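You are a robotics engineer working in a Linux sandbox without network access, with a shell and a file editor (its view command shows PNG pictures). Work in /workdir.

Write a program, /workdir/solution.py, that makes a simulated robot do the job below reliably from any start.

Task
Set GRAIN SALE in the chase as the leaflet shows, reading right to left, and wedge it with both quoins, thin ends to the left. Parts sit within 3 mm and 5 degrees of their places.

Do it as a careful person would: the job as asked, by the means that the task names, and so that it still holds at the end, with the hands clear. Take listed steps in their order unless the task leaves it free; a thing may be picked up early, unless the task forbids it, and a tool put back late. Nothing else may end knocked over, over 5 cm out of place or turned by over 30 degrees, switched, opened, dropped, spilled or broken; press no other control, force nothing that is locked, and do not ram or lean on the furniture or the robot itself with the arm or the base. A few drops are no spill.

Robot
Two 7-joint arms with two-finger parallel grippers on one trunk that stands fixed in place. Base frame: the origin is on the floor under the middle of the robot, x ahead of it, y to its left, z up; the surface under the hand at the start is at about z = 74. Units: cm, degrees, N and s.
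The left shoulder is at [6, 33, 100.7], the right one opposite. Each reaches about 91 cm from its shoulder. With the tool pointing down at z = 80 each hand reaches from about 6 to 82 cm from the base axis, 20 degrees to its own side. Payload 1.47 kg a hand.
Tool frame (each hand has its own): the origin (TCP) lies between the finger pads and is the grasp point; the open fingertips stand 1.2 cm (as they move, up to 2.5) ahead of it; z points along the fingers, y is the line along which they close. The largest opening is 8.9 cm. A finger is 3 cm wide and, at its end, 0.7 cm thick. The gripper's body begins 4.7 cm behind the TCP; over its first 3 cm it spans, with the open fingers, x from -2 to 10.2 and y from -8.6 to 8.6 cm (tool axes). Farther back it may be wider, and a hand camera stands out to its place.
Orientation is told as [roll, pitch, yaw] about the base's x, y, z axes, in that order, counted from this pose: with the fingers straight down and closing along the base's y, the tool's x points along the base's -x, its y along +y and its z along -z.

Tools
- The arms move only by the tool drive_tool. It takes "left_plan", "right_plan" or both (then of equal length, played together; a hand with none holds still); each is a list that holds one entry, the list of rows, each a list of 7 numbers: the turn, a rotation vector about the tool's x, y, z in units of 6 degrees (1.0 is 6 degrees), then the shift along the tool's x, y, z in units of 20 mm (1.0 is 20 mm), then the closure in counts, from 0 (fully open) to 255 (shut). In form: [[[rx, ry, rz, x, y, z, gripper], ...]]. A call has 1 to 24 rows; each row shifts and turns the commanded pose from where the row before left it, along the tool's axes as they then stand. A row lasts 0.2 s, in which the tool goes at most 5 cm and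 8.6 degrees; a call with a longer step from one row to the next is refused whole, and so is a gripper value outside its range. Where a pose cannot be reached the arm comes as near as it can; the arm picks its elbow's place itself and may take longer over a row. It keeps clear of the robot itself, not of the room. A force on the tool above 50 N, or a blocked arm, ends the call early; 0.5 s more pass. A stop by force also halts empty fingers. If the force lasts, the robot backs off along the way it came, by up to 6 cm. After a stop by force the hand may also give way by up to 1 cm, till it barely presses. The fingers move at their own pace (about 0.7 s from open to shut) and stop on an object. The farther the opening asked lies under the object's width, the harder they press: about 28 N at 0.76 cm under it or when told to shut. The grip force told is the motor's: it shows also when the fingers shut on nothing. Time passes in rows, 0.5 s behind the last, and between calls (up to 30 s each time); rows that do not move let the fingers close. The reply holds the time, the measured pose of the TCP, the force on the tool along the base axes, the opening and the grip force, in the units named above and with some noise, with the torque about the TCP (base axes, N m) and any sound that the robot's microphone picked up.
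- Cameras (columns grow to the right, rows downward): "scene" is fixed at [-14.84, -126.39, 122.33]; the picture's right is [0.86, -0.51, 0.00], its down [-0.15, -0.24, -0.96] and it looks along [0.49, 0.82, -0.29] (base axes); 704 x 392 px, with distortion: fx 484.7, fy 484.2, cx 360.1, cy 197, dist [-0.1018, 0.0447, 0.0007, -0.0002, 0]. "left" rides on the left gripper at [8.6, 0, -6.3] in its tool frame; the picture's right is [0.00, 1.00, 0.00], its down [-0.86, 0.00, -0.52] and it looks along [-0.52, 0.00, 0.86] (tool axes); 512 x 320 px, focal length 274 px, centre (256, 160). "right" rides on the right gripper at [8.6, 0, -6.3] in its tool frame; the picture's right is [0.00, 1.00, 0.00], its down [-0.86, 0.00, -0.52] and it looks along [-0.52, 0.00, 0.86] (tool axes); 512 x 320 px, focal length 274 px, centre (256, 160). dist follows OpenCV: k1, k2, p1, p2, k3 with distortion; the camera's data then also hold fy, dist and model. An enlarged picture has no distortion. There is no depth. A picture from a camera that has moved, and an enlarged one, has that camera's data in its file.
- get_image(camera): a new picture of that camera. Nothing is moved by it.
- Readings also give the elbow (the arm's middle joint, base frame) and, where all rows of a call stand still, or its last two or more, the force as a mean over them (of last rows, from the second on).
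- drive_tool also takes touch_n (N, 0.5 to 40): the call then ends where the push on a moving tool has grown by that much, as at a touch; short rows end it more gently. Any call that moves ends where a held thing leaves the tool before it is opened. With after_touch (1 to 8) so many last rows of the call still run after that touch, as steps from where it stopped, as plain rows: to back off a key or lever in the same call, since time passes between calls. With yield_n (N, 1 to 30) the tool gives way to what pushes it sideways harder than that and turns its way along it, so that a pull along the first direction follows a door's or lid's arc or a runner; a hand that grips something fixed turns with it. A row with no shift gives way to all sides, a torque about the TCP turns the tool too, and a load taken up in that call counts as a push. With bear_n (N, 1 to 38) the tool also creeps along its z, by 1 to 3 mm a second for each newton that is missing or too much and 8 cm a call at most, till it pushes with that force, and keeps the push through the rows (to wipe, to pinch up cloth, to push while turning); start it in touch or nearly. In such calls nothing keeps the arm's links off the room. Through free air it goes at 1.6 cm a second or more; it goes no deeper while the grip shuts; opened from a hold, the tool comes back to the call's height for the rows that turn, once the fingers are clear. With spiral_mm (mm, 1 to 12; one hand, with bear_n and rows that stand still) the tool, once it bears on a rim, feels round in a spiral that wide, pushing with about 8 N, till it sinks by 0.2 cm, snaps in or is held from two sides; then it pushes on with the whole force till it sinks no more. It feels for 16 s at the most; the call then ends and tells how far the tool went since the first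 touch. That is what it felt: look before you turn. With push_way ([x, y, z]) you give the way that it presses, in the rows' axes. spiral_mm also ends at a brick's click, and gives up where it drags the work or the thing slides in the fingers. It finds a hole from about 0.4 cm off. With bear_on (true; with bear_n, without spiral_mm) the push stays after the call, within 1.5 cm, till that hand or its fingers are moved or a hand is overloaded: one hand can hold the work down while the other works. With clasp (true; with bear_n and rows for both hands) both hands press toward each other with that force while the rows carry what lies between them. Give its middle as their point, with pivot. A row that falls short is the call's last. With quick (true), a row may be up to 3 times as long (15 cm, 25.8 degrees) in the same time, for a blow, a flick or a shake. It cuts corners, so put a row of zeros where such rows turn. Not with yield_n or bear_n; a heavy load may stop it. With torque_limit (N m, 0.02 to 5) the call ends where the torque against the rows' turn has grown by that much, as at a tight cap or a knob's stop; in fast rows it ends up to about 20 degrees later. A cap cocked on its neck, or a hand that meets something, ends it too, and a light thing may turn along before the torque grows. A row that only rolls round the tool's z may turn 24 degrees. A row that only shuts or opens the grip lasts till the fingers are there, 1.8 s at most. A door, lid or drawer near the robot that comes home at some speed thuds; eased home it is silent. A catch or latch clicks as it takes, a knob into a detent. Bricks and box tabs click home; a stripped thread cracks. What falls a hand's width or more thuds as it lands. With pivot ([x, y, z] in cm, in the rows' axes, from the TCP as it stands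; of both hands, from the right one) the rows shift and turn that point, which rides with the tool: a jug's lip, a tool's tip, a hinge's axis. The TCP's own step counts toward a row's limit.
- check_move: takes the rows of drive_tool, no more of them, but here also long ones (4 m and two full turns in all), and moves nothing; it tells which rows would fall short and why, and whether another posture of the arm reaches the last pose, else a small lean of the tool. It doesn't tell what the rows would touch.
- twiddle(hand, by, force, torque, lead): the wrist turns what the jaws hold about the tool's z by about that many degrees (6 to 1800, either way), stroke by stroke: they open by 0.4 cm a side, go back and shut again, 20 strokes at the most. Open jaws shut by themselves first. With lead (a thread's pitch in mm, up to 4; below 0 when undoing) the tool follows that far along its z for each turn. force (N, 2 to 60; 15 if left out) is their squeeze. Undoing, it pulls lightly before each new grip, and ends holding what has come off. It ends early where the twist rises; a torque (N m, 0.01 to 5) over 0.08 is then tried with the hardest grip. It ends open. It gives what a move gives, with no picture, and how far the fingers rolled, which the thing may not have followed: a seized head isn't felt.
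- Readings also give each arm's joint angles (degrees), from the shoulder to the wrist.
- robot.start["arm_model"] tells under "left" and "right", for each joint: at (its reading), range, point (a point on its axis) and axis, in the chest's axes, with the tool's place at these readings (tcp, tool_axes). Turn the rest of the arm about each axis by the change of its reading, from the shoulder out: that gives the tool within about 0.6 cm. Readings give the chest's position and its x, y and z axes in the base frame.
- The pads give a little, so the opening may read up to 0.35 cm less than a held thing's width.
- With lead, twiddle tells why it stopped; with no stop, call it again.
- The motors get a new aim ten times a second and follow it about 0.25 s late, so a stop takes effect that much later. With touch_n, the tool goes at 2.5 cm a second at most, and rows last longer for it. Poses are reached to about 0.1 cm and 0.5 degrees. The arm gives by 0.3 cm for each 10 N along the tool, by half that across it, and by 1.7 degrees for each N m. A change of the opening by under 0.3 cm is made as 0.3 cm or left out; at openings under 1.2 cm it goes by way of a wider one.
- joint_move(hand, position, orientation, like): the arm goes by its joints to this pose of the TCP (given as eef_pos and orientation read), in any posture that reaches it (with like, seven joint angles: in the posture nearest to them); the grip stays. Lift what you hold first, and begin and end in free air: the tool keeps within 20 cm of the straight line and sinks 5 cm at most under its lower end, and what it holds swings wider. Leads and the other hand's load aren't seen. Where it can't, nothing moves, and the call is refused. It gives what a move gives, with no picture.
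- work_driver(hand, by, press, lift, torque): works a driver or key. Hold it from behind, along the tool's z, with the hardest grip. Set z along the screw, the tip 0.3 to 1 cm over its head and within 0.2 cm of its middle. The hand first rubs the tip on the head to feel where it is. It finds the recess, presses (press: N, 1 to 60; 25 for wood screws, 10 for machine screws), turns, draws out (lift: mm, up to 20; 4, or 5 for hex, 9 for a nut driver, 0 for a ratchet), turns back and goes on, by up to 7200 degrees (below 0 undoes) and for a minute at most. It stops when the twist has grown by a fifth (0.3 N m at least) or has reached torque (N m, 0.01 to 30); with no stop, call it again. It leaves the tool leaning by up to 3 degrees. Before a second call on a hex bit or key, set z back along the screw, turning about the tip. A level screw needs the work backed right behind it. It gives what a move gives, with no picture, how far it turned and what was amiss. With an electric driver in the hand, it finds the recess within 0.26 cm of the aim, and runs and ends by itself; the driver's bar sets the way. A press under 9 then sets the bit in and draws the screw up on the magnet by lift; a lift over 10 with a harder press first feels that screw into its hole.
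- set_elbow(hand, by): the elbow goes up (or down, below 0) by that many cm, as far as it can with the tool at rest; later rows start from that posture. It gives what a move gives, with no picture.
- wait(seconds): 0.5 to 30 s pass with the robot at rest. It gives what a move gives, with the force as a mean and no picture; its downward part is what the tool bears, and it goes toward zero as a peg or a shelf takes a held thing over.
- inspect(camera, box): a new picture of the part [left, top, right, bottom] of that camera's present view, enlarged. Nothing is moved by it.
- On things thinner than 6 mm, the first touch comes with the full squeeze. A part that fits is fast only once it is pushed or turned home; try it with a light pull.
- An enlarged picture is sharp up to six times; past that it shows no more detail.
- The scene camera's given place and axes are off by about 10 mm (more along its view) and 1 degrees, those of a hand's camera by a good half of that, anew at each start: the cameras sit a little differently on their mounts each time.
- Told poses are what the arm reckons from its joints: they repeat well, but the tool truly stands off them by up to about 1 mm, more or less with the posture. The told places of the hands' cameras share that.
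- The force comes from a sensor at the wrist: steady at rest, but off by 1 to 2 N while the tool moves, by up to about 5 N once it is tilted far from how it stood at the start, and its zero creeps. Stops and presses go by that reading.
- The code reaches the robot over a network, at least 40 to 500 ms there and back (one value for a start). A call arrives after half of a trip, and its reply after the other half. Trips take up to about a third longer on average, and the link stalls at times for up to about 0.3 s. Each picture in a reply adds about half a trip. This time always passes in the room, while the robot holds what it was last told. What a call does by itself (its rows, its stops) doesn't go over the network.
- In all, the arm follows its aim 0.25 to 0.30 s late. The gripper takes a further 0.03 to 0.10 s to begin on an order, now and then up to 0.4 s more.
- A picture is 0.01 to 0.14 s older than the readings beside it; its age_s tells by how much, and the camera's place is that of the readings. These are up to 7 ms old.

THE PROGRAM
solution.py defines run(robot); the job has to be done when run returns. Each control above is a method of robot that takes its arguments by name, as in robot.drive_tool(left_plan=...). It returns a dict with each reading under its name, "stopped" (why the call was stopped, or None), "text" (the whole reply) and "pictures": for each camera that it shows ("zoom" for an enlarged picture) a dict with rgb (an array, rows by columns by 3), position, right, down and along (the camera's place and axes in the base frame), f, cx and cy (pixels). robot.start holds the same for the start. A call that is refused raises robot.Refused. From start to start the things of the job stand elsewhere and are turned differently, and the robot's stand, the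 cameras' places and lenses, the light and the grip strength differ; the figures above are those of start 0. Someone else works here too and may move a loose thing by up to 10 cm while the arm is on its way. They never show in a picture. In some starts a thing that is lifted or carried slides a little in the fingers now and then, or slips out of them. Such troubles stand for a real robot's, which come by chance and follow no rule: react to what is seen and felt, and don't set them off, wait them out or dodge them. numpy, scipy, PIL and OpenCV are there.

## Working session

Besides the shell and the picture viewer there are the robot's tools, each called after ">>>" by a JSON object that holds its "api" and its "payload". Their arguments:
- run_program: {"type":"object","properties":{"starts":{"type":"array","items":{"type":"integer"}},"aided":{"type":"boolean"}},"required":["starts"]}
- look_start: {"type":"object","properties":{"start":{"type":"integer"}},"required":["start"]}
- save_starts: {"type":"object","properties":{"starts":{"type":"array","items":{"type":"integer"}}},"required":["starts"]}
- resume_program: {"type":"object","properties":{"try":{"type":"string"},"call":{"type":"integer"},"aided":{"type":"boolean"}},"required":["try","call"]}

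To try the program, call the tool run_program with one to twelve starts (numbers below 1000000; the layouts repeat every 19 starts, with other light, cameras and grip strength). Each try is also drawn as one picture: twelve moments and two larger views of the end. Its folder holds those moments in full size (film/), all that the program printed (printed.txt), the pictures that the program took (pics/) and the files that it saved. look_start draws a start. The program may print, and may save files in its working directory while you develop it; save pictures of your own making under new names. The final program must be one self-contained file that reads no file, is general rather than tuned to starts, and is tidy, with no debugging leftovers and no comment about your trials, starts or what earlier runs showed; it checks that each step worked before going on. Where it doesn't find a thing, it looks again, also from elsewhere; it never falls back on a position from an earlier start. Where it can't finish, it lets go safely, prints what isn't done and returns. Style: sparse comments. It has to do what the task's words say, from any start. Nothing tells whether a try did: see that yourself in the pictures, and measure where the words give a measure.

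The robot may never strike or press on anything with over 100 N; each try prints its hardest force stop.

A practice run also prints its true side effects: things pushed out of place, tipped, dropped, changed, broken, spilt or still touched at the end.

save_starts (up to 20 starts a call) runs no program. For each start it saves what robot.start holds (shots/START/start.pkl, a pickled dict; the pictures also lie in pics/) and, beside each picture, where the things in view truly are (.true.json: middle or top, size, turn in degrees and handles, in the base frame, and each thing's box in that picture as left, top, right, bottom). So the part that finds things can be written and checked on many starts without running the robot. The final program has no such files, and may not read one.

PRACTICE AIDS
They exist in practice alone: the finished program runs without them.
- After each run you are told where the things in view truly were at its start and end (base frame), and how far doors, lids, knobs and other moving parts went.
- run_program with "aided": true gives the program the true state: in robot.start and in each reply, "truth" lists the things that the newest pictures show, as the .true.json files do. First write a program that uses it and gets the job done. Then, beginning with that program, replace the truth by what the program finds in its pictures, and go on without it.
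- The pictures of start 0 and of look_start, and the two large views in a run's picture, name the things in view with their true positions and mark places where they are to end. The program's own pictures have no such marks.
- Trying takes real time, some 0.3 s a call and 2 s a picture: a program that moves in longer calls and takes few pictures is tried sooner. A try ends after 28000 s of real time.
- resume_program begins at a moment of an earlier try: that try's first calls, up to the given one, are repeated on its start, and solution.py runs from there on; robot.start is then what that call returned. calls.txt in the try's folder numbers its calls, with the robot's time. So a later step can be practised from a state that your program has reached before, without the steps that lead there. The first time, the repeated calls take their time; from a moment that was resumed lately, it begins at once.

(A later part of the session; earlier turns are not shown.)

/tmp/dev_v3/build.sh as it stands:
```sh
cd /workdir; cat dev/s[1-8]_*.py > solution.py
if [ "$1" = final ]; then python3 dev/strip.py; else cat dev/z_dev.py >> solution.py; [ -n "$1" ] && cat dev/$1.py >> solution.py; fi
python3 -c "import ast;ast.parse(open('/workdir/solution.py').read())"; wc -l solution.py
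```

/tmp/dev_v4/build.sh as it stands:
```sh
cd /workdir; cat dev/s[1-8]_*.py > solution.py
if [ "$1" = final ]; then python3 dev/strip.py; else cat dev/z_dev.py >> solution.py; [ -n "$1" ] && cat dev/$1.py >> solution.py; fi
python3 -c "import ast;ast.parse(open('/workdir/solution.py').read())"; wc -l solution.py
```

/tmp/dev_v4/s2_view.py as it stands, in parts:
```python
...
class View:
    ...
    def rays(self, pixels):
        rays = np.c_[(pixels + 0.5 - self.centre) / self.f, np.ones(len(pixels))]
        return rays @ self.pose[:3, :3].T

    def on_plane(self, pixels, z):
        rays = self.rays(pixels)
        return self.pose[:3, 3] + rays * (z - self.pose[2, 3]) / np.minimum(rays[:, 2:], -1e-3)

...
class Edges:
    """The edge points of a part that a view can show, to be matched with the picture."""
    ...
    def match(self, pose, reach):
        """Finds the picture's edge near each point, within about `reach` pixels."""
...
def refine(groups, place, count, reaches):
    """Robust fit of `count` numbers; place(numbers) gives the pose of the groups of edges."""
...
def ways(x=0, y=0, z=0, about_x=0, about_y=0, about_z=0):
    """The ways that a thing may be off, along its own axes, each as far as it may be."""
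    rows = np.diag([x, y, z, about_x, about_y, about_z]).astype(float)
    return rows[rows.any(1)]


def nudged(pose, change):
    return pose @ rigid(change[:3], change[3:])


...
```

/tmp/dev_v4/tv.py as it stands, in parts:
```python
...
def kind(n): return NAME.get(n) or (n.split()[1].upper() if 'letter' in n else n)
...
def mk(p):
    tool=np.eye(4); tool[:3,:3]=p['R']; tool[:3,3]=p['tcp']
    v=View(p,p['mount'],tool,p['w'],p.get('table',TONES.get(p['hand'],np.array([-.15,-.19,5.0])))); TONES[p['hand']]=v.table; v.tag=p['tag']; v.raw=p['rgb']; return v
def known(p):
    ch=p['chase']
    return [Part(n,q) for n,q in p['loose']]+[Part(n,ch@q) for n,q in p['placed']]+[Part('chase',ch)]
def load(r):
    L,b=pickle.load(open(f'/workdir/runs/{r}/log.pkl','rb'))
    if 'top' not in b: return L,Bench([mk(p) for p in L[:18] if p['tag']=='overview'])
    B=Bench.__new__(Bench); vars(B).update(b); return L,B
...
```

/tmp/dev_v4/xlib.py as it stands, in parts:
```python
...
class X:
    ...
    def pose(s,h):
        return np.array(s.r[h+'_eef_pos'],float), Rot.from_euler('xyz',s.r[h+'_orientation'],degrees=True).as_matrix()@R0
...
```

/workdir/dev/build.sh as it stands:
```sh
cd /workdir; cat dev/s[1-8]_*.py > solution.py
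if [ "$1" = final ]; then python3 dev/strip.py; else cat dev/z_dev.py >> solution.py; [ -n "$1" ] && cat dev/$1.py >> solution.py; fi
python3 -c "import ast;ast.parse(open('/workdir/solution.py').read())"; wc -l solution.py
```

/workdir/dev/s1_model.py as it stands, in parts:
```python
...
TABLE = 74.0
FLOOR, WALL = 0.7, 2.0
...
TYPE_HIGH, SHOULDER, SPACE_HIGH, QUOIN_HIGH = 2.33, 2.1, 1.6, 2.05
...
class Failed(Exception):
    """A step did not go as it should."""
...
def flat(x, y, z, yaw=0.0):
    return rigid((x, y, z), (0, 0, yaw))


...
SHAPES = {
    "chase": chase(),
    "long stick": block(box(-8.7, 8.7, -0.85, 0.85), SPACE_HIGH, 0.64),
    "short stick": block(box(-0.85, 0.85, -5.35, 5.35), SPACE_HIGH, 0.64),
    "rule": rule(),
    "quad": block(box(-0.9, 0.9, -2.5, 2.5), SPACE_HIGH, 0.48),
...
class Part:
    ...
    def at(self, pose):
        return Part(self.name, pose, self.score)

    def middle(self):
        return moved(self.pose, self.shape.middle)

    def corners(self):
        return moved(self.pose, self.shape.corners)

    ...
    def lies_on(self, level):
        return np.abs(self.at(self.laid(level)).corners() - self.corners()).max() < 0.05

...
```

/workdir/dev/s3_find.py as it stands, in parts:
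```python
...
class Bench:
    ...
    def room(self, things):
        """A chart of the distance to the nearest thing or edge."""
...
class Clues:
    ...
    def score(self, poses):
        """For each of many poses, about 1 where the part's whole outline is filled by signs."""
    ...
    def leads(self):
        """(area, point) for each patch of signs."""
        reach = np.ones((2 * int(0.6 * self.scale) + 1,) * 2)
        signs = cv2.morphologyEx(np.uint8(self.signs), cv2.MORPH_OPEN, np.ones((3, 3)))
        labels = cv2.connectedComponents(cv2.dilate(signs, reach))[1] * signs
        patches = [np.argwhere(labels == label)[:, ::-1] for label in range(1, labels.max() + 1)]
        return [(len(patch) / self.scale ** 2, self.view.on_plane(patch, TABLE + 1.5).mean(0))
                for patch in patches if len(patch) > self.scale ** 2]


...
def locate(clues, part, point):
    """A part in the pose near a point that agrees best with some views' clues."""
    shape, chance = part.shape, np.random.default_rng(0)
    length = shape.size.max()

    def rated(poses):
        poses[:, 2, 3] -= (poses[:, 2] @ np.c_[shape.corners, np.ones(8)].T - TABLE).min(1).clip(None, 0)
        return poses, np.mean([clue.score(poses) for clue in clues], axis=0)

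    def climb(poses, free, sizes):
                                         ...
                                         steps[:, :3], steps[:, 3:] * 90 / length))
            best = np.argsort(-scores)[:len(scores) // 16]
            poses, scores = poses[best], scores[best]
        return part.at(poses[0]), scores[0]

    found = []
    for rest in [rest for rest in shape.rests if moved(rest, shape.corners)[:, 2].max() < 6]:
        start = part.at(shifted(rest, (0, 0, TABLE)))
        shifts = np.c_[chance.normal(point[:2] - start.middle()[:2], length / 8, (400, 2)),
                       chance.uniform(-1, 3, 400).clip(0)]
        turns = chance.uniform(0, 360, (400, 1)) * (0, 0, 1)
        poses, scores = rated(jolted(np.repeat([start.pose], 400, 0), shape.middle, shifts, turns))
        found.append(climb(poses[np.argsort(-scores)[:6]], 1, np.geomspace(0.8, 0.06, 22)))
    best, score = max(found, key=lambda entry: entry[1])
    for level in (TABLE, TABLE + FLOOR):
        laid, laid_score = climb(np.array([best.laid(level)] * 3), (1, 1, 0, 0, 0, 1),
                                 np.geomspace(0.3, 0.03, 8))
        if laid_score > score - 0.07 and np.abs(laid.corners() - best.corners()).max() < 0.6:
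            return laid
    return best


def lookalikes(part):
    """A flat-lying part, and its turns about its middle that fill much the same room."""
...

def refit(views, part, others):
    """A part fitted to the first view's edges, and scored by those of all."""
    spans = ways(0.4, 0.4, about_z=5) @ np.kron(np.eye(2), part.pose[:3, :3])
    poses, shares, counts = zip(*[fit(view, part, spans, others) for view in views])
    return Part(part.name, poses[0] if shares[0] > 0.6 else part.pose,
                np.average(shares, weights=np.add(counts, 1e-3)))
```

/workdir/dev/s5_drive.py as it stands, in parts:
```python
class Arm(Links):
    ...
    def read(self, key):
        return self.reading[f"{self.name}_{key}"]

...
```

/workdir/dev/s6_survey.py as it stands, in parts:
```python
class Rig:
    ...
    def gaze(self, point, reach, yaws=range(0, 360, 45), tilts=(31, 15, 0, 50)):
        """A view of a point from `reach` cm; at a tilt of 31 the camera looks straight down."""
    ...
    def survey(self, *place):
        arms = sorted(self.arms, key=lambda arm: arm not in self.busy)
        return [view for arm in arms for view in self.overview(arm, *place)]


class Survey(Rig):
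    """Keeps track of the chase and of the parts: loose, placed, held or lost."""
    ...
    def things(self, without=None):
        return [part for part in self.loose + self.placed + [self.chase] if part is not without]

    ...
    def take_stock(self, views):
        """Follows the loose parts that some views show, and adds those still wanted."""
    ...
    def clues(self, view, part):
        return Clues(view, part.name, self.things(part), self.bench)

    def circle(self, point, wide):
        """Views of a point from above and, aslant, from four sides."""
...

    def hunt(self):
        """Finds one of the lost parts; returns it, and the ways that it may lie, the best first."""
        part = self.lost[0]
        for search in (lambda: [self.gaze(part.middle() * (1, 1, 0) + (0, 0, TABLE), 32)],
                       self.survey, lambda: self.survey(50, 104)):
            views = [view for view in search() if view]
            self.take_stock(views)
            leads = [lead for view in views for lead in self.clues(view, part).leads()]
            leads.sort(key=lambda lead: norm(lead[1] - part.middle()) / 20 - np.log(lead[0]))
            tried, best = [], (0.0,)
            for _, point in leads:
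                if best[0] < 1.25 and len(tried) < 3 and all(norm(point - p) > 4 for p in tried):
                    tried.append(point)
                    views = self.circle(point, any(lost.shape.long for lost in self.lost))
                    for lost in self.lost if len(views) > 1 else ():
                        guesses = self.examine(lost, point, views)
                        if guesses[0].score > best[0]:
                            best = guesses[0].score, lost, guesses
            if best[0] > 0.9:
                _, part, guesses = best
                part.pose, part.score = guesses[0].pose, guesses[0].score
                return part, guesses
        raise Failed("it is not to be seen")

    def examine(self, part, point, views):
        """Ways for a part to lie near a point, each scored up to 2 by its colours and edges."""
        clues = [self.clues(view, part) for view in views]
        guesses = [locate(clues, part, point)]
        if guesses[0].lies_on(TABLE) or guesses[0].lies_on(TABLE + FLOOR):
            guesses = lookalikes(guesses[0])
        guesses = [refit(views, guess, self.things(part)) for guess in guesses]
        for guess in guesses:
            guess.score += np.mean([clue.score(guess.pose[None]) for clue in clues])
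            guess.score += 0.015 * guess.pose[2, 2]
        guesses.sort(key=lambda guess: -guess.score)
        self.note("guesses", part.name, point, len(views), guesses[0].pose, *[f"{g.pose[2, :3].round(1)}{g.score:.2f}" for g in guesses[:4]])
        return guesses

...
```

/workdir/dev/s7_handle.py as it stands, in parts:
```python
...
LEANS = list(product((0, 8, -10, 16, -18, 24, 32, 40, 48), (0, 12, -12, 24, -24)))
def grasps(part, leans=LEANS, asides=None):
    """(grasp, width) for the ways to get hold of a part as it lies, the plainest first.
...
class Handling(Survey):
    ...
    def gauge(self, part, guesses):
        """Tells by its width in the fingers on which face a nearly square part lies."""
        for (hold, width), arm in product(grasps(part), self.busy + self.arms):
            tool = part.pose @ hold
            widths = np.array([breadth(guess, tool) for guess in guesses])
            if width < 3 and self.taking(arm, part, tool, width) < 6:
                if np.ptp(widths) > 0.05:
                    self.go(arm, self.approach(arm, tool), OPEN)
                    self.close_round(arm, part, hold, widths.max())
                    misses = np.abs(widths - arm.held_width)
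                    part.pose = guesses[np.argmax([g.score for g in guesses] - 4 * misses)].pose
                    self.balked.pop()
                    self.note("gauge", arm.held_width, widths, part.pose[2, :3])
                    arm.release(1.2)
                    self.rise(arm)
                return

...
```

```bash
cd /workdir; cat > dev/t13.py <<'EOF'
# replays examine() on logged circles of aided runs and compares with the truth
import glob,re,sys
from multiprocessing import Pool
exec(open('/workdir/dev/tv.py').read())
for f in ('s4_arm','s5_drive','s6_survey'): exec(open(f'/workdir/dev/{f}.py').read())
def cases(r):
    L,B=load(r); out=[]; seen=set()
    for l in open(f'/workdir/runs/{r}/notes.txt'):
        m=re.match(r' *\S+ p(\d+) guesses (.*?) \[(.*?)\] (\d) ',l)
        if not m: continue
        i,name,point,n=int(m[1]),m[2],np.array(m[3].split(),float),int(m[4])
        ps=[p for p in L[max(i-2*n,0):i] if p['tag']=='enlarge'] if not SHAPES[name].long else L[i-n:i]
        if len(ps)<n: ps=[p for p in L[i-n:i]]
        tr=[t for p in L[i-n:i] for t in (p['truth'] or []) if kind(t['name'])==name or name in t['name']]
        tr=min(tr,key=lambda t:norm(np.array(t['centre'][:2])-point[:2]),default=None)
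        real=tr is not None and norm(np.array(tr['centre'][:2])-point[:2])<(9 if SHAPES[name].long else 5.5)
        key=(name,len(ps[0]['placed']),real,tuple(np.round(point[:2]/(1 if real else 30))))
        if key in seen: continue
        seen.add(key); out.append((r,i,name,point,ps,tr if real else None,B))
    return out
def one(c):
    r,i,name,point,ps,tr,B=c
    S=Survey.__new__(Survey); S.bench=B; k=known(ps[0]); S.chase=k[-1]; S.loose=k[:-1]; S.placed=[]
    if tr and os.environ.get('Z'): point=np.r_[np.array(tr['centre'][:2])+(.6,-.5),tr['centre'][2]+.5]
    g=S.examine(Part(name,np.eye(4)),point,[mk(p) for p in ps])[0]
    tilt=np.degrees(np.arccos(g.pose[2,2].clip(-1,1)))
    return f"{r[4:]:8} p{i:<4}{name:11} {g.score:.2f} "+(f"err {g.middle()-tr['centre']} tilt {tilt:.0f}/{tr['tilt']} z {tr['centre'][2]}" if tr else f"FALSE {g.middle()}")
if __name__=='__main__':
    cv2.setNumThreads(1)
    C=[c for a in sys.argv[1:] for r in sorted(glob.glob(f'/workdir/runs/{a}*')) for c in cases(r.split('/')[-1])]
    with Pool(os.cpu_count()) as P:
        for s in P.imap(one,C): print(s)
EOF
nproc; time OMP_NUM_THREADS=1 OPENBLAS_NUM_THREADS=1 python3 dev/t13.py 019 > /tmp/t13_a.txt; grep -v FALSE /tmp/t13_a.txt; grep FALSE /tmp/t13_a.txt | sort -k4 | awk '$4>0.3'
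```

```text
2
start0   p44  I           1.34 err [-0.05  0.04 -0.03] tilt 0/0 z 75.2
start0   p68  A           0.57 err [-0.03 -0.12 -0.28] tilt 14/0 z 78.2
start0   p94  A           0.63 err [ 0.02 -0.1  -0.23] tilt 12/0 z 78.2
start13  p30  short stick 1.89 err [-0.02  0.06  0.09] tilt 7/7 z 76.1
start13  p36  short stick 1.86 err [0.07 0.   0.  ] tilt 0/0 z 74.8
start13  p63  A           1.58 err [-0.01  0.02 -0.03] tilt 0/0 z 75.9
start13  p74  A           1.55 err [-0.03  0.   -0.03] tilt 0/0 z 75.2
start13  p112 G           1.48 err [-0.02  0.02 -0.03] tilt 0/0 z 75.9
start13  p133 G           1.55 err [-0.01  0.01 -0.03] tilt 0/0 z 75.2
start13  p167 A           1.53 err [ 0.03  0.04 -0.28] tilt 15/17 z 76.5
start13  p178 A           1.63 err [-0.01 -0.03 -0.03] tilt 0/0 z 75.2
start13  p210 quad        0.74 err [-0.14 -0.13  0.99] tilt 139/0 z 77.8
start14  p26  long stick  1.66 err [-0.17  0.1  -0.02] tilt 172/6 z 76.4
start14  p32  long stick  1.92 err [-0.05  0.16  0.  ] tilt 0/0 z 74.8
start14  p44  long stick  1.87 err [-0.07  0.13  0.  ] tilt 0/0 z 75.5
start14  p77  R           1.03 err [-0.05  0.01  0.  ] tilt 90/90 z 76.3
start14  p88  R           1.27 err [0.04 0.03 0.  ] tilt 90/90 z 75.6
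start14  p134 E           1.55 err [ 0.05 -0.06 -0.03] tilt 0/0 z 75.9
start14  p145 E           1.57 err [-0.02 -0.01 -0.03] tilt 0/0 z 75.9
start14  p173 L           1.23 err [ 0.04 -0.07 -0.27] tilt 5/13 z 77.7
start14  p184 L           1.47 err [-0.   -0.03 -0.03] tilt 0/0 z 75.2
start14  p209 foot stick  1.93 err [0.3  0.08 0.  ] tilt 177/0 z 76.8
start14  p215 foot stick  1.97 err [0.14 0.27 0.  ] tilt 0/0 z 74.8
start17  p34  long stick  1.75 err [ 0.04  0.05 -0.03] tilt 6/7 z 76.4
start17  p40  long stick  1.87 err [0.02 0.05 0.  ] tilt 0/0 z 74.8
start17  p79  I           1.31 err [-0.02  0.   -0.04] tilt 180/180 z 75.2
start17  p116 I           1.18 err [-0.08  0.08  0.  ] tilt 90/90 z 76.5
start17  p157 I           1.51 err [-0.04 -0.05 -0.03] tilt 0/0 z 75.2
start17  p179 R           1.07 err [ 0.03 -0.05 -0.09] tilt 77/82 z 76.8
start17  p190 R           1.05 err [-0.02  0.06  0.  ] tilt 90/90 z 75.6
start17  p201 R           1.64 err [ 0.02 -0.06 -0.03] tilt 0/0 z 75.2
start17  p220 rule        1.29 err [-0.03  0.05 -0.03] tilt 0/0 z 75.9
start17  p226 rule        1.38 err [ 0.09 -0.07 -0.03] tilt 0/0 z 75.2
start17  p265 foot stick  1.89 err [0.14 0.33 0.  ] tilt 0/0 z 74.8
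start17  p271 foot stick  1.93 err [ 0.03 -0.37  0.  ] tilt 0/0 z 74.8
start5   p26  long stick  1.84 err [-0.02 -0.07 -0.07] tilt 6/7 z 76.6
start5   p32  long stick  1.94 err [-0.01  0.11  0.  ] tilt 0/0 z 74.8
start5   p59  I           1.16 err [-0.05  0.18 -0.28] tilt 70/101 z 76.8
start5   p76  I           0.82 err [0.09 0.03 0.3 ] tilt 74/90 z 74.8
start5   p158 I           1.17 err [ 0.01 -0.03 -0.03] tilt 0/0 z 75.2
start5   p206 L           1.09 err [ 0.04 -0.12  0.  ] tilt 90/90 z 75.3
start5   p231 L           1.44 err [-0.01  0.01 -0.03] tilt 0/0 z 75.2
start5   p249 A           1.64 err [ 0.03 -0.08 -0.03] tilt 0/0 z 75.2
start5   p276 S           1.45 err [ 0.03 -0.12 -0.03] tilt 0/0 z 75.2
start5   p294 quad        1.65 err [-0.01  0.05  0.  ] tilt 0/0 z 74.8
start5   p310 foot stick  1.93 err [-0.31  0.06  0.  ] tilt 0/0 z 74.8
start7   p29  long stick  1.89 err [ 0.1  -0.05 -0.05] tilt 4/5 z 76.2
start7   p35  long stick  1.91 err [ 0.01 -0.01  0.  ] tilt 0/0 z 74.8
start7   p62  I           1.14 err [-0.07 -0.13 -0.11] tilt 4/0 z 77.5
start7   p73  I           1.45 err [ 0.06  0.02 -0.03] tilt 0/0 z 75.2
start7   p95  R           1.45 err [-0.03 -0.1   0.01] tilt 31/33 z 76.3
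start7   p106 R           1.70 err [-0.06 -0.09 -0.03] tilt 0/0 z 75.2
start7   p123 rule        1.33 err [-0.09 -0.08 -0.06] tilt 9/12 z 76.4
start7   p129 rule        1.45 err [ 0.05 -0.   -0.03] tilt 0/0 z 75.2
start7   p151 E           1.05 err [ 0.07  0.05 -0.04] tilt 180/180 z 75.2
start7   p172 E           1.06 err [ 0.08 -0.07  0.  ] tilt 90/90 z 76.5
start7   p183 E           1.53 err [ 0.08 -0.08 -0.03] tilt 0/0 z 75.2
start14  p234 red quoin   1.68 FALSE [ 49.91 -18.2   75.03]
real	2m15.396s
user	4m21.063s
sys	0m1.985s
```

```bash
cd /workdir; python3 - <<'EOF'
def sub(f, a, b, n=1):
    s = open(f).read(); assert s.count(a) == n, (f, a, s.count(a)); open(f, "w").write(s.replace(a, b))
sub("dev/s3_find.py", '''    """A part in the pose near a point that agrees best with some views' clues."""''',
    '''    """The part near a point where it agrees best with some views' clues: free, and laid flat."""''')
sub("dev/s3_find.py", """        shifts = np.c_[chance.normal(point[:2] - start.middle()[:2], length / 8, (400, 2)),
                       chance.uniform(-1, 3, 400).clip(0)]
""", """        shifts = np.c_[chance.normal(point[:2] - start.middle()[:2], length / 8, (400, 2)),
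                       chance.uniform(-1, 3.2, 400).clip(0)]
""")
sub("dev/s3_find.py", """    best, score = max(found, key=lambda entry: entry[1])
    for level in (TABLE, TABLE + FLOOR):
        laid, laid_score = climb(np.array([best.laid(level)] * 3), (1, 1, 0, 0, 0, 1),
                                 np.geomspace(0.3, 0.03, 8))
        if laid_score > score - 0.07 and np.abs(laid.corners() - best.corners()).max() < 0.6:
            return laid
    return best
""", """    best = max(found, key=lambda entry: entry[1])[0]
    poses = [best.laid(TABLE + level) for level in (0, FLOOR, WALL, FLOOR + TYPE_HIGH)]
    poses.sort(key=lambda pose: norm(part.at(pose).middle() - best.middle()))
    return [best] + [climb(np.array([pose] * 3), (1, 1, 0, 0, 0, 1), np.geomspace(0.5, 0.03, 10))[0]
                     for pose in poses[:2]]
""")
sub("dev/s6_survey.py", """        guesses = [locate(clues, part, point)]
        if guesses[0].lies_on(TABLE) or guesses[0].lies_on(TABLE + FLOOR):
            guesses = lookalikes(guesses[0])
        guesses = [refit(views, guess, self.things(part)) for guess in guesses]
        for guess in guesses:
            guess.score += np.mean([clue.score(guess.pose[None]) for clue in clues])
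            guess.score += 0.015 * guess.pose[2, 2]
        guesses.sort(key=lambda guess: -guess.score)
""", """
        def rated(guess, bonus):
            guess = refit(views, guess, self.things(part))
            guess.score += np.mean([clue.score(guess.pose[None]) for clue in clues])
            guess.score += bonus + 0.015 * guess.pose[2, 2]
            return guess

        free, *laid = locate(clues, part, point)
        groups = [[rated(guess, 0) for guess in lookalikes(flat_part)] for flat_part in laid]
        groups.append([rated(free, -0.08)])
        guesses = max(groups, key=lambda group: max(guess.score for guess in group))
        guesses.sort(key=lambda guess: -guess.score)
""")
sub("dev/s3_find.py", """        return [(len(patch) / self.scale ** 2, self.view.on_plane(patch, TABLE + 1.5).mean(0))
                for patch in patches if len(patch) > self.scale ** 2]
""", """        leads = []
        for patch in [patch for patch in patches if len(patch) > self.scale ** 2]:
            behind = self.view.rays(patch)[:, 2] * self.depth[patch[:, 1], patch[:, 0]]
            z = self.view.pose[2, 3] + np.median(behind) + 1.5
            leads.append((len(patch) / self.scale ** 2, self.view.on_plane(patch, z).mean(0)))
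        return leads
""")
sub("dev/s6_survey.py", """            leads = [lead for view in views for lead in self.clues(view, part).leads()]
""", """            leads = [lead for view in views for lead in self.clues(view, part).leads()
                     if self.bench.read(self.bench.room([]), lead[1][None]) > 0.9]
""")
sub("dev/s7_handle.py", """        for (hold, width), arm in product(grasps(part), self.busy + self.arms):
""", """        unrolled = [lean for lean in LEANS if lean[1] == 0]
        for (hold, width), arm in product(grasps(part, unrolled), self.busy + self.arms):
""")
EOF
time OMP_NUM_THREADS=1 OPENBLAS_NUM_THREADS=1 python3 dev/t13.py 019 > /tmp/t13_b.txt; grep -v FALSE /tmp/t13_b.txt; grep FALSE /tmp/t13_b.txt | awk '{for(i=1;i<=NF;i++) if($i=="FALSE" && $(i-1)>0.3) print}'
```

```text
start0   p44  I           1.34 err [-0.03  0.03 -0.03] tilt 0/0 z 75.2
start0   p68  A           0.86 err [-0.05  0.02 -0.  ] tilt 0/0 z 78.2
start0   p94  A           0.89 err [ 0.03  0.11 -0.  ] tilt 0/0 z 78.2
start13  p30  short stick 1.81 err [-0.02  0.07  0.11] tilt 6/7 z 76.1
start13  p36  short stick 1.86 err [0.07 0.   0.  ] tilt 0/0 z 74.8
start13  p63  A           1.58 err [-0.01  0.02 -0.03] tilt 0/0 z 75.9
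start13  p74  A           1.55 err [-0.03  0.   -0.03] tilt 0/0 z 75.2
start13  p112 G           1.48 err [-0.02  0.02 -0.03] tilt 0/0 z 75.9
start13  p133 G           1.55 err [-0.01  0.01 -0.03] tilt 0/0 z 75.2
start13  p167 A           1.37 err [ 0.    0.05 -0.63] tilt 0/17 z 76.5
start13  p178 A           1.63 err [-0.01 -0.03 -0.03] tilt 0/0 z 75.2
start13  p210 quad        0.93 err [-0.    0.01  0.03] tilt 0/0 z 77.8
start14  p26  long stick  1.63 err [-0.12  0.12 -0.9 ] tilt 0/6 z 76.4
start14  p32  long stick  1.92 err [-0.05  0.16  0.  ] tilt 0/0 z 74.8
start14  p44  long stick  1.86 err [-0.07  0.13  0.  ] tilt 0/0 z 75.5
start14  p77  R           1.05 err [-0.05  0.01  0.  ] tilt 90/90 z 76.3
start14  p88  R           1.27 err [0.   0.02 0.  ] tilt 90/90 z 75.6
start14  p134 E           1.55 err [ 0.05 -0.06 -0.03] tilt 0/0 z 75.9
start14  p145 E           1.57 err [-0.02 -0.01 -0.03] tilt 0/0 z 75.9
start14  p173 L           1.17 err [ 0.   -0.08 -0.53] tilt 0/13 z 77.7
start14  p184 L           1.47 err [-0.   -0.03 -0.03] tilt 0/0 z 75.2
start14  p209 foot stick  2.03 err [0.28 0.04 0.  ] tilt 0/0 z 76.8
start14  p215 foot stick  1.97 err [0.14 0.27 0.  ] tilt 0/0 z 74.8
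start17  p34  long stick  1.71 err [ 0.06  0.06 -0.05] tilt 5/7 z 76.4
start17  p40  long stick  1.87 err [0.02 0.05 0.  ] tilt 0/0 z 74.8
start17  p79  I           1.31 err [-0.02  0.   -0.04] tilt 180/180 z 75.2
start17  p116 I           1.17 err [-0.08  0.08  0.  ] tilt 90/90 z 76.5
start17  p157 I           1.51 err [-0.04 -0.05 -0.03] tilt 0/0 z 75.2
start17  p179 R           0.98 err [ 0.01 -0.12 -0.16] tilt 75/82 z 76.8
start17  p190 R           1.06 err [0.03 0.03 0.  ] tilt 90/90 z 75.6
start17  p201 R           1.64 err [ 0.02 -0.06 -0.03] tilt 0/0 z 75.2
start17  p220 rule        1.29 err [ 0.11  0.02 -0.03] tilt 0/0 z 75.9
start17  p226 rule        1.38 err [ 0.04 -0.03 -0.03] tilt 0/0 z 75.2
start17  p265 foot stick  1.90 err [0.14 0.33 0.  ] tilt 0/0 z 74.8
start17  p271 foot stick  1.93 err [ 0.03 -0.37  0.  ] tilt 0/0 z 74.8
start5   p26  long stick  1.72 err [-0.03 -0.06 -0.03] tilt 173/7 z 76.6
start5   p32  long stick  1.94 err [-0.01  0.11  0.  ] tilt 0/0 z 74.8
start5   p59  I           1.16 err [-0.08 -0.04  0.  ] tilt 90/101 z 76.8
start5   p76  I           0.83 err [ 0.06 -0.11  0.  ] tilt 90/90 z 74.8
start5   p158 I           1.17 err [ 0.01 -0.03 -0.03] tilt 0/0 z 75.2
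start5   p206 L           1.09 err [ 0.04 -0.12  0.  ] tilt 90/90 z 75.3
start5   p231 L           1.44 err [-0.01  0.01 -0.03] tilt 0/0 z 75.2
start5   p249 A           1.64 err [ 0.03 -0.08 -0.03] tilt 0/0 z 75.2
start5   p276 S           1.45 err [ 0.03 -0.12 -0.03] tilt 0/0 z 75.2
start5   p294 quad        1.65 err [-0.01  0.05  0.  ] tilt 0/0 z 74.8
start5   p310 foot stick  1.93 err [-0.31  0.06  0.  ] tilt 0/0 z 74.8
start7   p29  long stick  1.76 err [ 0.09 -0.05 -0.03] tilt 5/5 z 76.2
start7   p35  long stick  1.91 err [ 0.01 -0.01  0.  ] tilt 0/0 z 74.8
start7   p62  I           1.16 err [-0.04 -0.2  -0.33] tilt 0/0 z 77.5
start7   p73  I           1.45 err [ 0.06  0.02 -0.03] tilt 0/0 z 75.2
start7   p95  R           1.37 err [-0.03 -0.1   0.01] tilt 31/33 z 76.3
start7   p106 R           1.70 err [-0.06 -0.09 -0.03] tilt 0/0 z 75.2
start7   p123 rule        1.26 err [-0.08 -0.08  0.01] tilt 10/12 z 76.4
start7   p129 rule        1.45 err [ 0.04 -0.02 -0.03] tilt 0/0 z 75.2
start7   p151 E           1.05 err [ 0.07  0.05 -0.04] tilt 180/180 z 75.2
start7   p172 E           1.06 err [ 0.08 -0.07  0.  ] tilt 90/90 z 76.5
start7   p183 E           1.53 err [ 0.08 -0.08 -0.03] tilt 0/0 z 75.2
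start14  p234 red quoin   1.68 FALSE [ 49.91 -18.2   75.03]
real	2m53.482s
user	5m37.257s
sys	0m2.383s
```

```bash
cd /workdir; python3 - <<'EOF'
def sub(f, a, b, n=1):
    s = open(f).read(); assert s.count(a) == n, (f, a, s.count(a)); open(f, "w").write(s.replace(a, b))
sub("dev/s3_find.py", '''def refit(views, part, others):''', '''def polish(views, part, others):
    """A part fitted in all six ways to the edges of several views."""
    spans = ways(0.2, 0.2, 0.2, 4, 4, 4)
    for reaches in ((10, 8, 6), (5, 4, 3)):
        numbers, _ = refine([Edges(view, part, others) for view in views],
                            lambda numbers: nudged(part.pose, numbers @ spans), 6,
                            [(reach * views[0].f / 800, True) for reach in reaches])
        part = part.at(nudged(part.pose, numbers @ spans))
    return part


def refit(views, part, others):''')
sub("dev/s6_survey.py", """        groups.append([rated(free, -0.08)])
""", """        groups += [[rated(guess, -0.04)] for guess in (free, polish(views, free, self.things(part)))]
""")
EOF
time OMP_NUM_THREADS=1 OPENBLAS_NUM_THREADS=1 python3 dev/t13.py 019 > /tmp/t13_c.txt; diff <(grep -v FALSE /tmp/t13_b.txt) <(grep -v FALSE /tmp/t13_c.txt) | grep '^>' ; grep FALSE /tmp/t13_c.txt | awk '{for(i=1;i<=NF;i++) if($i=="FALSE" && $(i-1)>0.3) print}'
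```

```text
> start13  p30  short stick 1.88 err [0.02 0.03 0.06] tilt 7/7 z 76.1
> start13  p167 A           1.61 err [0.09 0.04 0.03] tilt 17/17 z 76.5
> start14  p26  long stick  1.75 err [-0.1   0.09 -0.02] tilt 174/6 z 76.4
> start14  p173 L           1.35 err [ 0.06 -0.01 -0.03] tilt 12/13 z 77.7
> start17  p34  long stick  1.78 err [ 0.08  0.09 -0.  ] tilt 7/7 z 76.4
> start17  p179 R           1.19 err [ 0.03 -0.02 -0.06] tilt 82/82 z 76.8
> start5   p26  long stick  1.77 err [-0.01 -0.04  0.  ] tilt 172/7 z 76.6
> start7   p29  long stick  1.84 err [ 0.08 -0.06  0.01] tilt 5/5 z 76.2
> start7   p95  R           1.51 err [-0.03 -0.14  0.03] tilt 34/33 z 76.3
> start7   p123 rule        1.33 err [-0.04 -0.06  0.1 ] tilt 11/12 z 76.4
start14  p234 red quoin   1.68 FALSE [ 49.91 -18.2   75.03]
real	2m22.895s
user	4m37.215s
sys	0m2.002s
```

```bash
cd /workdir; python3 - <<'EOF'
def sub(f, a, b, n=1):
    s = open(f).read(); assert s.count(a) == n, (f, a, s.count(a)); open(f, "w").write(s.replace(a, b))
s = open("dev/s6_survey.py").read()
a = s.index("    def hunt(self):"); b = s.index("    def examine(")
s = s[:a] + '''    def leads(self, part, views):
        """Up to three places on the table where a lost part may be, the likeliest first."""
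        room, places = self.bench.room([]), []
        leads = [lead for view in views for lead in self.clues(view, part).leads()]
        leads.sort(key=lambda lead: norm(lead[1] - part.middle()) / 20 - np.log(lead[0]))
        for _, point in leads:
            if self.bench.read(room, point[None]) > 0.9 and all(norm(point - p) > 4 for p in places):
                places.append(point)
        return places[:3]

    def hunt(self):
        """Finds one of the lost parts; returns it, and the ways that it may lie, the best first."""
        part, best = self.lost[0], (0.0,)
        last_seen = part.middle() * (1, 1, 0) + (0, 0, TABLE)
        for search, enough in ((lambda: [self.gaze(last_seen, 32)], 0.9), (self.survey, 0.8),
                               (lambda: self.survey(50, 104), 0.65)):
            views = [view for view in search() if view]
            self.take_stock(views)
            for point in self.leads(part, views):
                views = self.circle(point, any(lost.shape.long for lost in self.lost))
                for lost in self.lost if len(views) > 1 else ():
                    guesses = self.examine(lost, point, views)
                    if guesses[0].score > best[0]:
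                        best = guesses[0].score, lost, guesses
                if best[0] > 1.1:
                    break
            if best[0] > enough:
                _, part, guesses = best
                part.pose, part.score = guesses[0].pose, guesses[0].score
                return part, guesses
        raise Failed("it is not to be seen")

''' + s[b:]
open("dev/s6_survey.py", "w").write(s)
EOF
sh dev/build.sh drop
```

```text
2198 solution.py
```

>>> {"api": "run_program", "payload": {"starts": [0,13,3,8,16], "aided": true}}

```text
start 0: the program ran to its end; ended at 3917 s after 2189 calls; force stops 0; side effects: none; picture: runs/020_start0/film.png
truly, at the start (base frame, cm): steel chase middle [48.9, -8.6, 75.0], turned -87.0 degrees; long furniture stick middle [57.0, -31.5, 74.8], turned -77.0 degrees; short furniture stick middle [61.2, 12.7, 74.8], turned -175.0 degrees; brass rule middle [44.3, -38.2, 75.2], turned 169.0 degrees; wooden g letter middle [43.0, 9.5, 75.2], turned -87.0 degrees; wooden r letter middle [36.2, 20.2, 75.2], turned 102.0 degrees; wooden a letter middle [64.9, 25.2, 75.2], turned -138.0 degrees; wooden i letter middle [48.7, 25.6, 75.2], turned 112.0 degrees; wooden n letter middle [52.2, 7.1, 75.2], turned -90.0 degrees; blank quad middle [39.9, -46.9, 74.8], turned 21.0 degrees; wooden s letter middle [33.3, -9.7, 75.2], turned -131.0 degrees; wooden a letter middle [59.9, 33.6, 75.2], turned 155.0 degrees; wooden l letter middle [31.3, 4.8, 75.2], turned 1.0 degrees; wooden e letter middle [40.4, 32.2, 75.2], turned -155.0 degrees; blank quad middle [72.5, -34.1, 74.8], turned -95.0 degrees; tapered foot stick middle [42.2, -25.1, 74.8], turned -167.0 degrees
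truly, at the end (base frame, cm): steel chase middle [48.9, -8.6, 75.0], turned -87.0 degrees; long furniture stick middle [56.2, -8.2, 75.5], turned -87.0 degrees; short furniture stick middle [49.5, -0.7, 75.5], turned 93.0 degrees; brass rule middle [48.0, -34.0, 74.4], turned -141.0 degrees; wooden g letter middle [53.3, -15.3, 75.9], turned -87.0 degrees; wooden r letter middle [53.0, -11.9, 75.9], turned -87.0 degrees; wooden a letter middle [52.9, -8.5, 75.9], turned -87.0 degrees; wooden i letter middle [52.7, -5.9, 75.9], turned 93.0 degrees; wooden n letter middle [52.5, -3.3, 75.9], turned -87.0 degrees; blank quad middle [39.9, -46.9, 74.8], turned 21.0 degrees; wooden s letter middle [33.3, -9.7, 75.2], turned -131.0 degrees; wooden a letter middle [59.9, 33.6, 75.2], turned 155.0 degrees; wooden l letter middle [31.3, 4.8, 75.2], turned 1.0 degrees; wooden e letter middle [40.4, 32.2, 75.2], turned -155.0 degrees; blank quad middle [72.5, -34.1, 74.8], turned -95.0 degrees; tapered foot stick middle [42.3, -25.2, 74.8], turned -167.0 degrees
Stopped: no headway was made
Not in place: rule, quad, E, L, A, S, quad, foot stick, red quoin, green quoin
7 placed 8 retries

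start 13: the program ran to its end; ended at 1578 s after 1111 calls; force stops 0; side effects: none; picture: runs/020_start13/film.png
truly, at the start (base frame, cm): steel chase middle [57.1, 1.1, 75.0], turned -169.0 degrees; long furniture stick middle [53.6, -28.5, 74.8], turned 173.0 degrees; short furniture stick middle [54.2, 54.7, 74.8], turned 155.0 degrees; brass rule middle [40.4, -22.0, 75.2], turned -80.0 degrees; wooden g letter middle [64.1, 40.7, 75.2], turned 142.0 degrees; wooden r letter middle [61.7, 49.5, 75.2], turned -23.0 degrees; wooden a letter middle [53.6, 29.1, 75.2], turned -157.0 degrees; wooden i letter middle [52.2, 38.0, 75.2], turned -32.0 degrees; wooden n letter middle [64.4, 22.6, 75.2], turned -122.0 degrees; blank quad middle [73.9, -30.4, 74.8], turned 146.0 degrees; wooden s letter middle [39.4, 25.6, 75.2], turned 8.0 degrees; wooden a letter middle [73.0, 47.7, 75.2], turned -132.0 degrees; wooden l letter middle [49.1, 21.3, 75.2], turned -170.0 degrees; wooden e letter middle [41.6, 49.6, 75.2], turned 26.0 degrees; blank quad middle [69.3, -17.2, 74.8], turned -120.0 degrees; tapered foot stick middle [39.4, -1.7, 74.8], turned -73.0 degrees
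truly, at the end (base frame, cm): steel chase middle [57.1, 1.1, 75.0], turned -169.0 degrees; long furniture stick middle [58.6, -6.1, 75.5], turned -169.0 degrees; short furniture stick middle [65.0, 1.6, 75.5], turned -169.0 degrees; brass rule middle [56.4, -0.1, 75.9], turned 11.0 degrees; wooden g letter middle [51.1, -4.1, 75.9], turned -169.0 degrees; wooden r letter middle [54.4, -3.5, 75.9], turned -169.0 degrees; wooden a letter middle [54.8, 2.5, 75.9], turned -169.0 degrees; wooden i letter middle [60.3, -2.3, 75.9], turned 11.0 degrees; wooden n letter middle [62.9, -1.8, 75.9], turned -169.0 degrees; blank quad middle [62.7, 4.2, 75.5], turned -169.0 degrees; wooden s letter middle [51.5, 1.9, 75.9], turned -169.0 degrees; wooden a letter middle [57.7, -2.8, 75.9], turned -169.0 degrees; wooden l letter middle [57.9, 3.2, 75.9], turned -169.0 degrees; wooden e letter middle [60.5, 3.7, 75.9], turned -169.0 degrees; blank quad middle [53.4, -2.0, 77.8], turned -20.0 degrees; tapered foot stick middle [39.5, -1.7, 74.8], turned -72.0 degrees
Stopped: it is out of reach
Not in place: quad, foot stick, red quoin, green quoin
13 placed 18 retries

start 3: the program ran to its end; ended at 4244 s after 2842 calls; force stops 0; side effects: none; picture: runs/020_start3/film.png
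truly, at the start (base frame, cm): steel chase middle [64.9, -5.2, 75.0], turned -98.0 degrees; long furniture stick middle [78.0, -38.6, 74.8], turned 165.0 degrees; short furniture stick middle [45.5, 17.7, 74.8], turned -132.0 degrees; brass rule middle [74.5, -45.2, 75.2], turned 7.0 degrees; wooden g letter middle [80.4, 28.2, 75.2], turned 7.0 degrees; wooden r letter middle [72.2, 21.1, 75.2], turned -91.0 degrees; wooden a letter middle [61.4, 14.4, 75.2], turned 158.0 degrees; wooden i letter middle [67.6, 41.3, 75.2], turned 29.0 degrees; wooden n letter middle [56.8, 32.1, 75.2], turned -84.0 degrees; blank quad middle [54.0, -23.9, 74.8], turned 23.0 degrees; wooden s letter middle [70.4, 12.4, 75.2], turned -27.0 degrees; wooden a letter middle [73.1, 34.7, 75.2], turned -93.0 degrees; wooden l letter middle [45.5, -5.1, 75.2], turned -141.0 degrees; wooden e letter middle [49.2, 4.4, 75.2], turned 76.0 degrees; blank quad middle [72.7, -30.8, 74.8], turned -36.0 degrees; tapered foot stick middle [47.8, -23.3, 74.8], turned 94.0 degrees
truly, at the end (base frame, cm): steel chase middle [64.9, -5.2, 75.0], turned -98.0 degrees; long furniture stick middle [72.2, -6.1, 75.5], turned 82.0 degrees; short furniture stick middle [67.1, 2.5, 75.5], turned -98.0 degrees; brass rule middle [65.9, -6.1, 75.9], turned 82.0 degrees; wooden g letter middle [67.9, -12.5, 75.9], turned -98.0 degrees; wooden r letter middle [68.4, -9.2, 75.9], turned -98.0 degrees; wooden a letter middle [68.8, -5.9, 75.9], turned -98.0 degrees; wooden i letter middle [69.2, -3.3, 75.9], turned -98.0 degrees; wooden n letter middle [69.6, -0.6, 75.9], turned -98.0 degrees; blank quad middle [63.8, 1.2, 75.5], turned 82.0 degrees; wooden s letter middle [70.4, 12.4, 75.2], turned -27.0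 degrees; wooden a letter middle [50.0, 4.0, 75.8], turned 168.0 degrees; wooden l letter middle [62.3, -8.4, 75.9], turned -72.0 degrees; wooden e letter middle [63.6, -1.1, 75.9], turned -98.0 degrees; blank quad middle [72.7, -30.8, 74.8], turned -36.0 degrees; tapered foot stick middle [47.8, -23.3, 74.8], turned 94.0 degrees
Stopped: no headway was made
Not in place: L, A, S, quad, foot stick, red quoin, green quoin
10 placed 10 retries

start 8: the program ran to its end; ended at 1378 s after 903 calls; force stops 0; side effects: none; picture: runs/020_start8/film.png
truly, at the start (base frame, cm): steel chase middle [48.1, -8.3, 75.0], turned -89.0 degrees; long furniture stick middle [47.5, -53.4, 74.8], turned -151.0 degrees; short furniture stick middle [32.8, 30.7, 74.8], turned 27.0 degrees; brass rule middle [57.5, -34.8, 75.2], turned 174.0 degrees; wooden g letter middle [41.7, 19.4, 75.2], turned 82.0 degrees; wooden r letter middle [72.3, 15.9, 75.2], turned 64.0 degrees; wooden a letter middle [41.1, 8.7, 75.2], turned 133.0 degrees; wooden i letter middle [27.9, 13.5, 75.2], turned -153.0 degrees; wooden n letter middle [51.2, 24.0, 75.2], turned -67.0 degrees; blank quad middle [29.8, -19.7, 74.8], turned -78.0 degrees; wooden s letter middle [49.2, 7.4, 75.2], turned -39.0 degrees; wooden a letter middle [51.4, 37.1, 75.2], turned 1.0 degrees; wooden l letter middle [63.4, 14.4, 75.2], turned -119.0 degrees; wooden e letter middle [64.7, 30.7, 75.2], turned 82.0 degrees; blank quad middle [30.5, -4.5, 74.8], turned -128.0 degrees; tapered foot stick middle [37.9, -36.6, 74.8], turned 80.0 degrees
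truly, at the end (base frame, cm): steel chase middle [48.1, -8.3, 75.0], turned -89.0 degrees; long furniture stick middle [55.5, -8.1, 75.5], turned -89.0 degrees; short furniture stick middle [49.1, -0.3, 75.5], turned -89.0 degrees; brass rule middle [49.2, -9.1, 75.9], turned -89.0 degrees; wooden g letter middle [52.2, -15.1, 75.9], turned -89.0 degrees; wooden r letter middle [52.2, -11.7, 75.9], turned -89.0 degrees; wooden a letter middle [46.3, -10.2, 75.9], turned -89.0 degrees; wooden i letter middle [52.1, -5.7, 75.9], turned -89.0 degrees; wooden n letter middle [52.0, -3.0, 75.9], turned -89.0 degrees; blank quad middle [32.6, -22.2, 75.2], turned 118.0 degrees; wooden s letter middle [46.4, -13.5, 75.9], turned -89.0 degrees; wooden a letter middle [52.1, -8.3, 75.9], turned -89.0 degrees; wooden l letter middle [46.2, -7.1, 75.9], turned -89.0 degrees; wooden e letter middle [46.1, -4.4, 75.9], turned -89.0 degrees; blank quad middle [46.2, -2.1, 75.5], turned -89.0 degrees; tapered foot stick middle [37.9, -36.6, 74.8], turned 80.0 degrees
Stopped: it found no way there; nothing moved
Not in place: quad, foot stick, red quoin, green quoin
13 placed 18 retries

start 16: the program ran to its end; ended at 1490 s after 940 calls; force stops 0; side effects: none; picture: runs/020_start16/film.png
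truly, at the start (base frame, cm): steel chase middle [50.9, -5.8, 75.0], turned -97.0 degrees; long furniture stick middle [70.1, -40.3, 74.8], turned 70.0 degrees; short furniture stick middle [59.6, 38.3, 74.8], turned 142.0 degrees; brass rule middle [28.8, -31.6, 75.2], turned 99.0 degrees; wooden g letter middle [45.1, 37.2, 75.2], turned 130.0 degrees; wooden r letter middle [31.1, 28.3, 75.2], turned 86.0 degrees; wooden a letter middle [46.9, 20.8, 75.2], turned 58.0 degrees; wooden i letter middle [26.7, -2.7, 75.2], turned 171.0 degrees; wooden n letter middle [50.2, 12.6, 75.2], turned -62.0 degrees; blank quad middle [36.6, -6.9, 74.8], turned 178.0 degrees; wooden s letter middle [55.5, 20.9, 75.2], turned -97.0 degrees; wooden a letter middle [30.4, 18.2, 75.2], turned 145.0 degrees; wooden l letter middle [56.8, 27.6, 75.2], turned -170.0 degrees; wooden e letter middle [31.3, 6.3, 75.2], turned -23.0 degrees; blank quad middle [31.6, -14.6, 74.8], turned -85.0 degrees; tapered foot stick middle [50.1, -29.6, 74.8], turned -177.0 degrees
truly, at the end (base frame, cm): steel chase middle [50.9, -5.8, 75.0], turned -97.0 degrees; long furniture stick middle [58.2, -6.7, 75.5], turned -97.0 degrees; short furniture stick middle [53.0, 1.9, 75.5], turned 83.0 degrees; brass rule middle [51.9, -6.7, 75.9], turned 83.0 degrees; wooden g letter middle [54.0, -13.1, 75.9], turned -97.0 degrees; wooden r letter middle [54.4, -9.8, 75.9], turned -97.0 degrees; wooden a letter middle [48.9, -7.5, 75.9], turned -97.0 degrees; wooden i letter middle [55.2, -3.9, 75.9], turned -97.0 degrees; wooden n letter middle [55.5, -1.2, 75.9], turned -97.0 degrees; blank quad middle [48.1, -13.1, 75.5], turned -97.0 degrees; wooden s letter middle [48.4, -10.7, 75.9], turned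 -97.0 degrees; wooden a letter middle [54.8, -6.4, 75.9], turned -97.0 degrees; wooden l letter middle [49.3, -4.4, 75.9], turned -97.0 degrees; wooden e letter middle [49.6, -1.7, 75.9], turned -97.0 degrees; blank quad middle [49.9, 0.6, 75.5], turned -97.0 degrees; tapered foot stick middle [45.4, -5.0, 75.5], turned -97.0 degrees
The forme is set and wedged.
17 placed 10 retries
```

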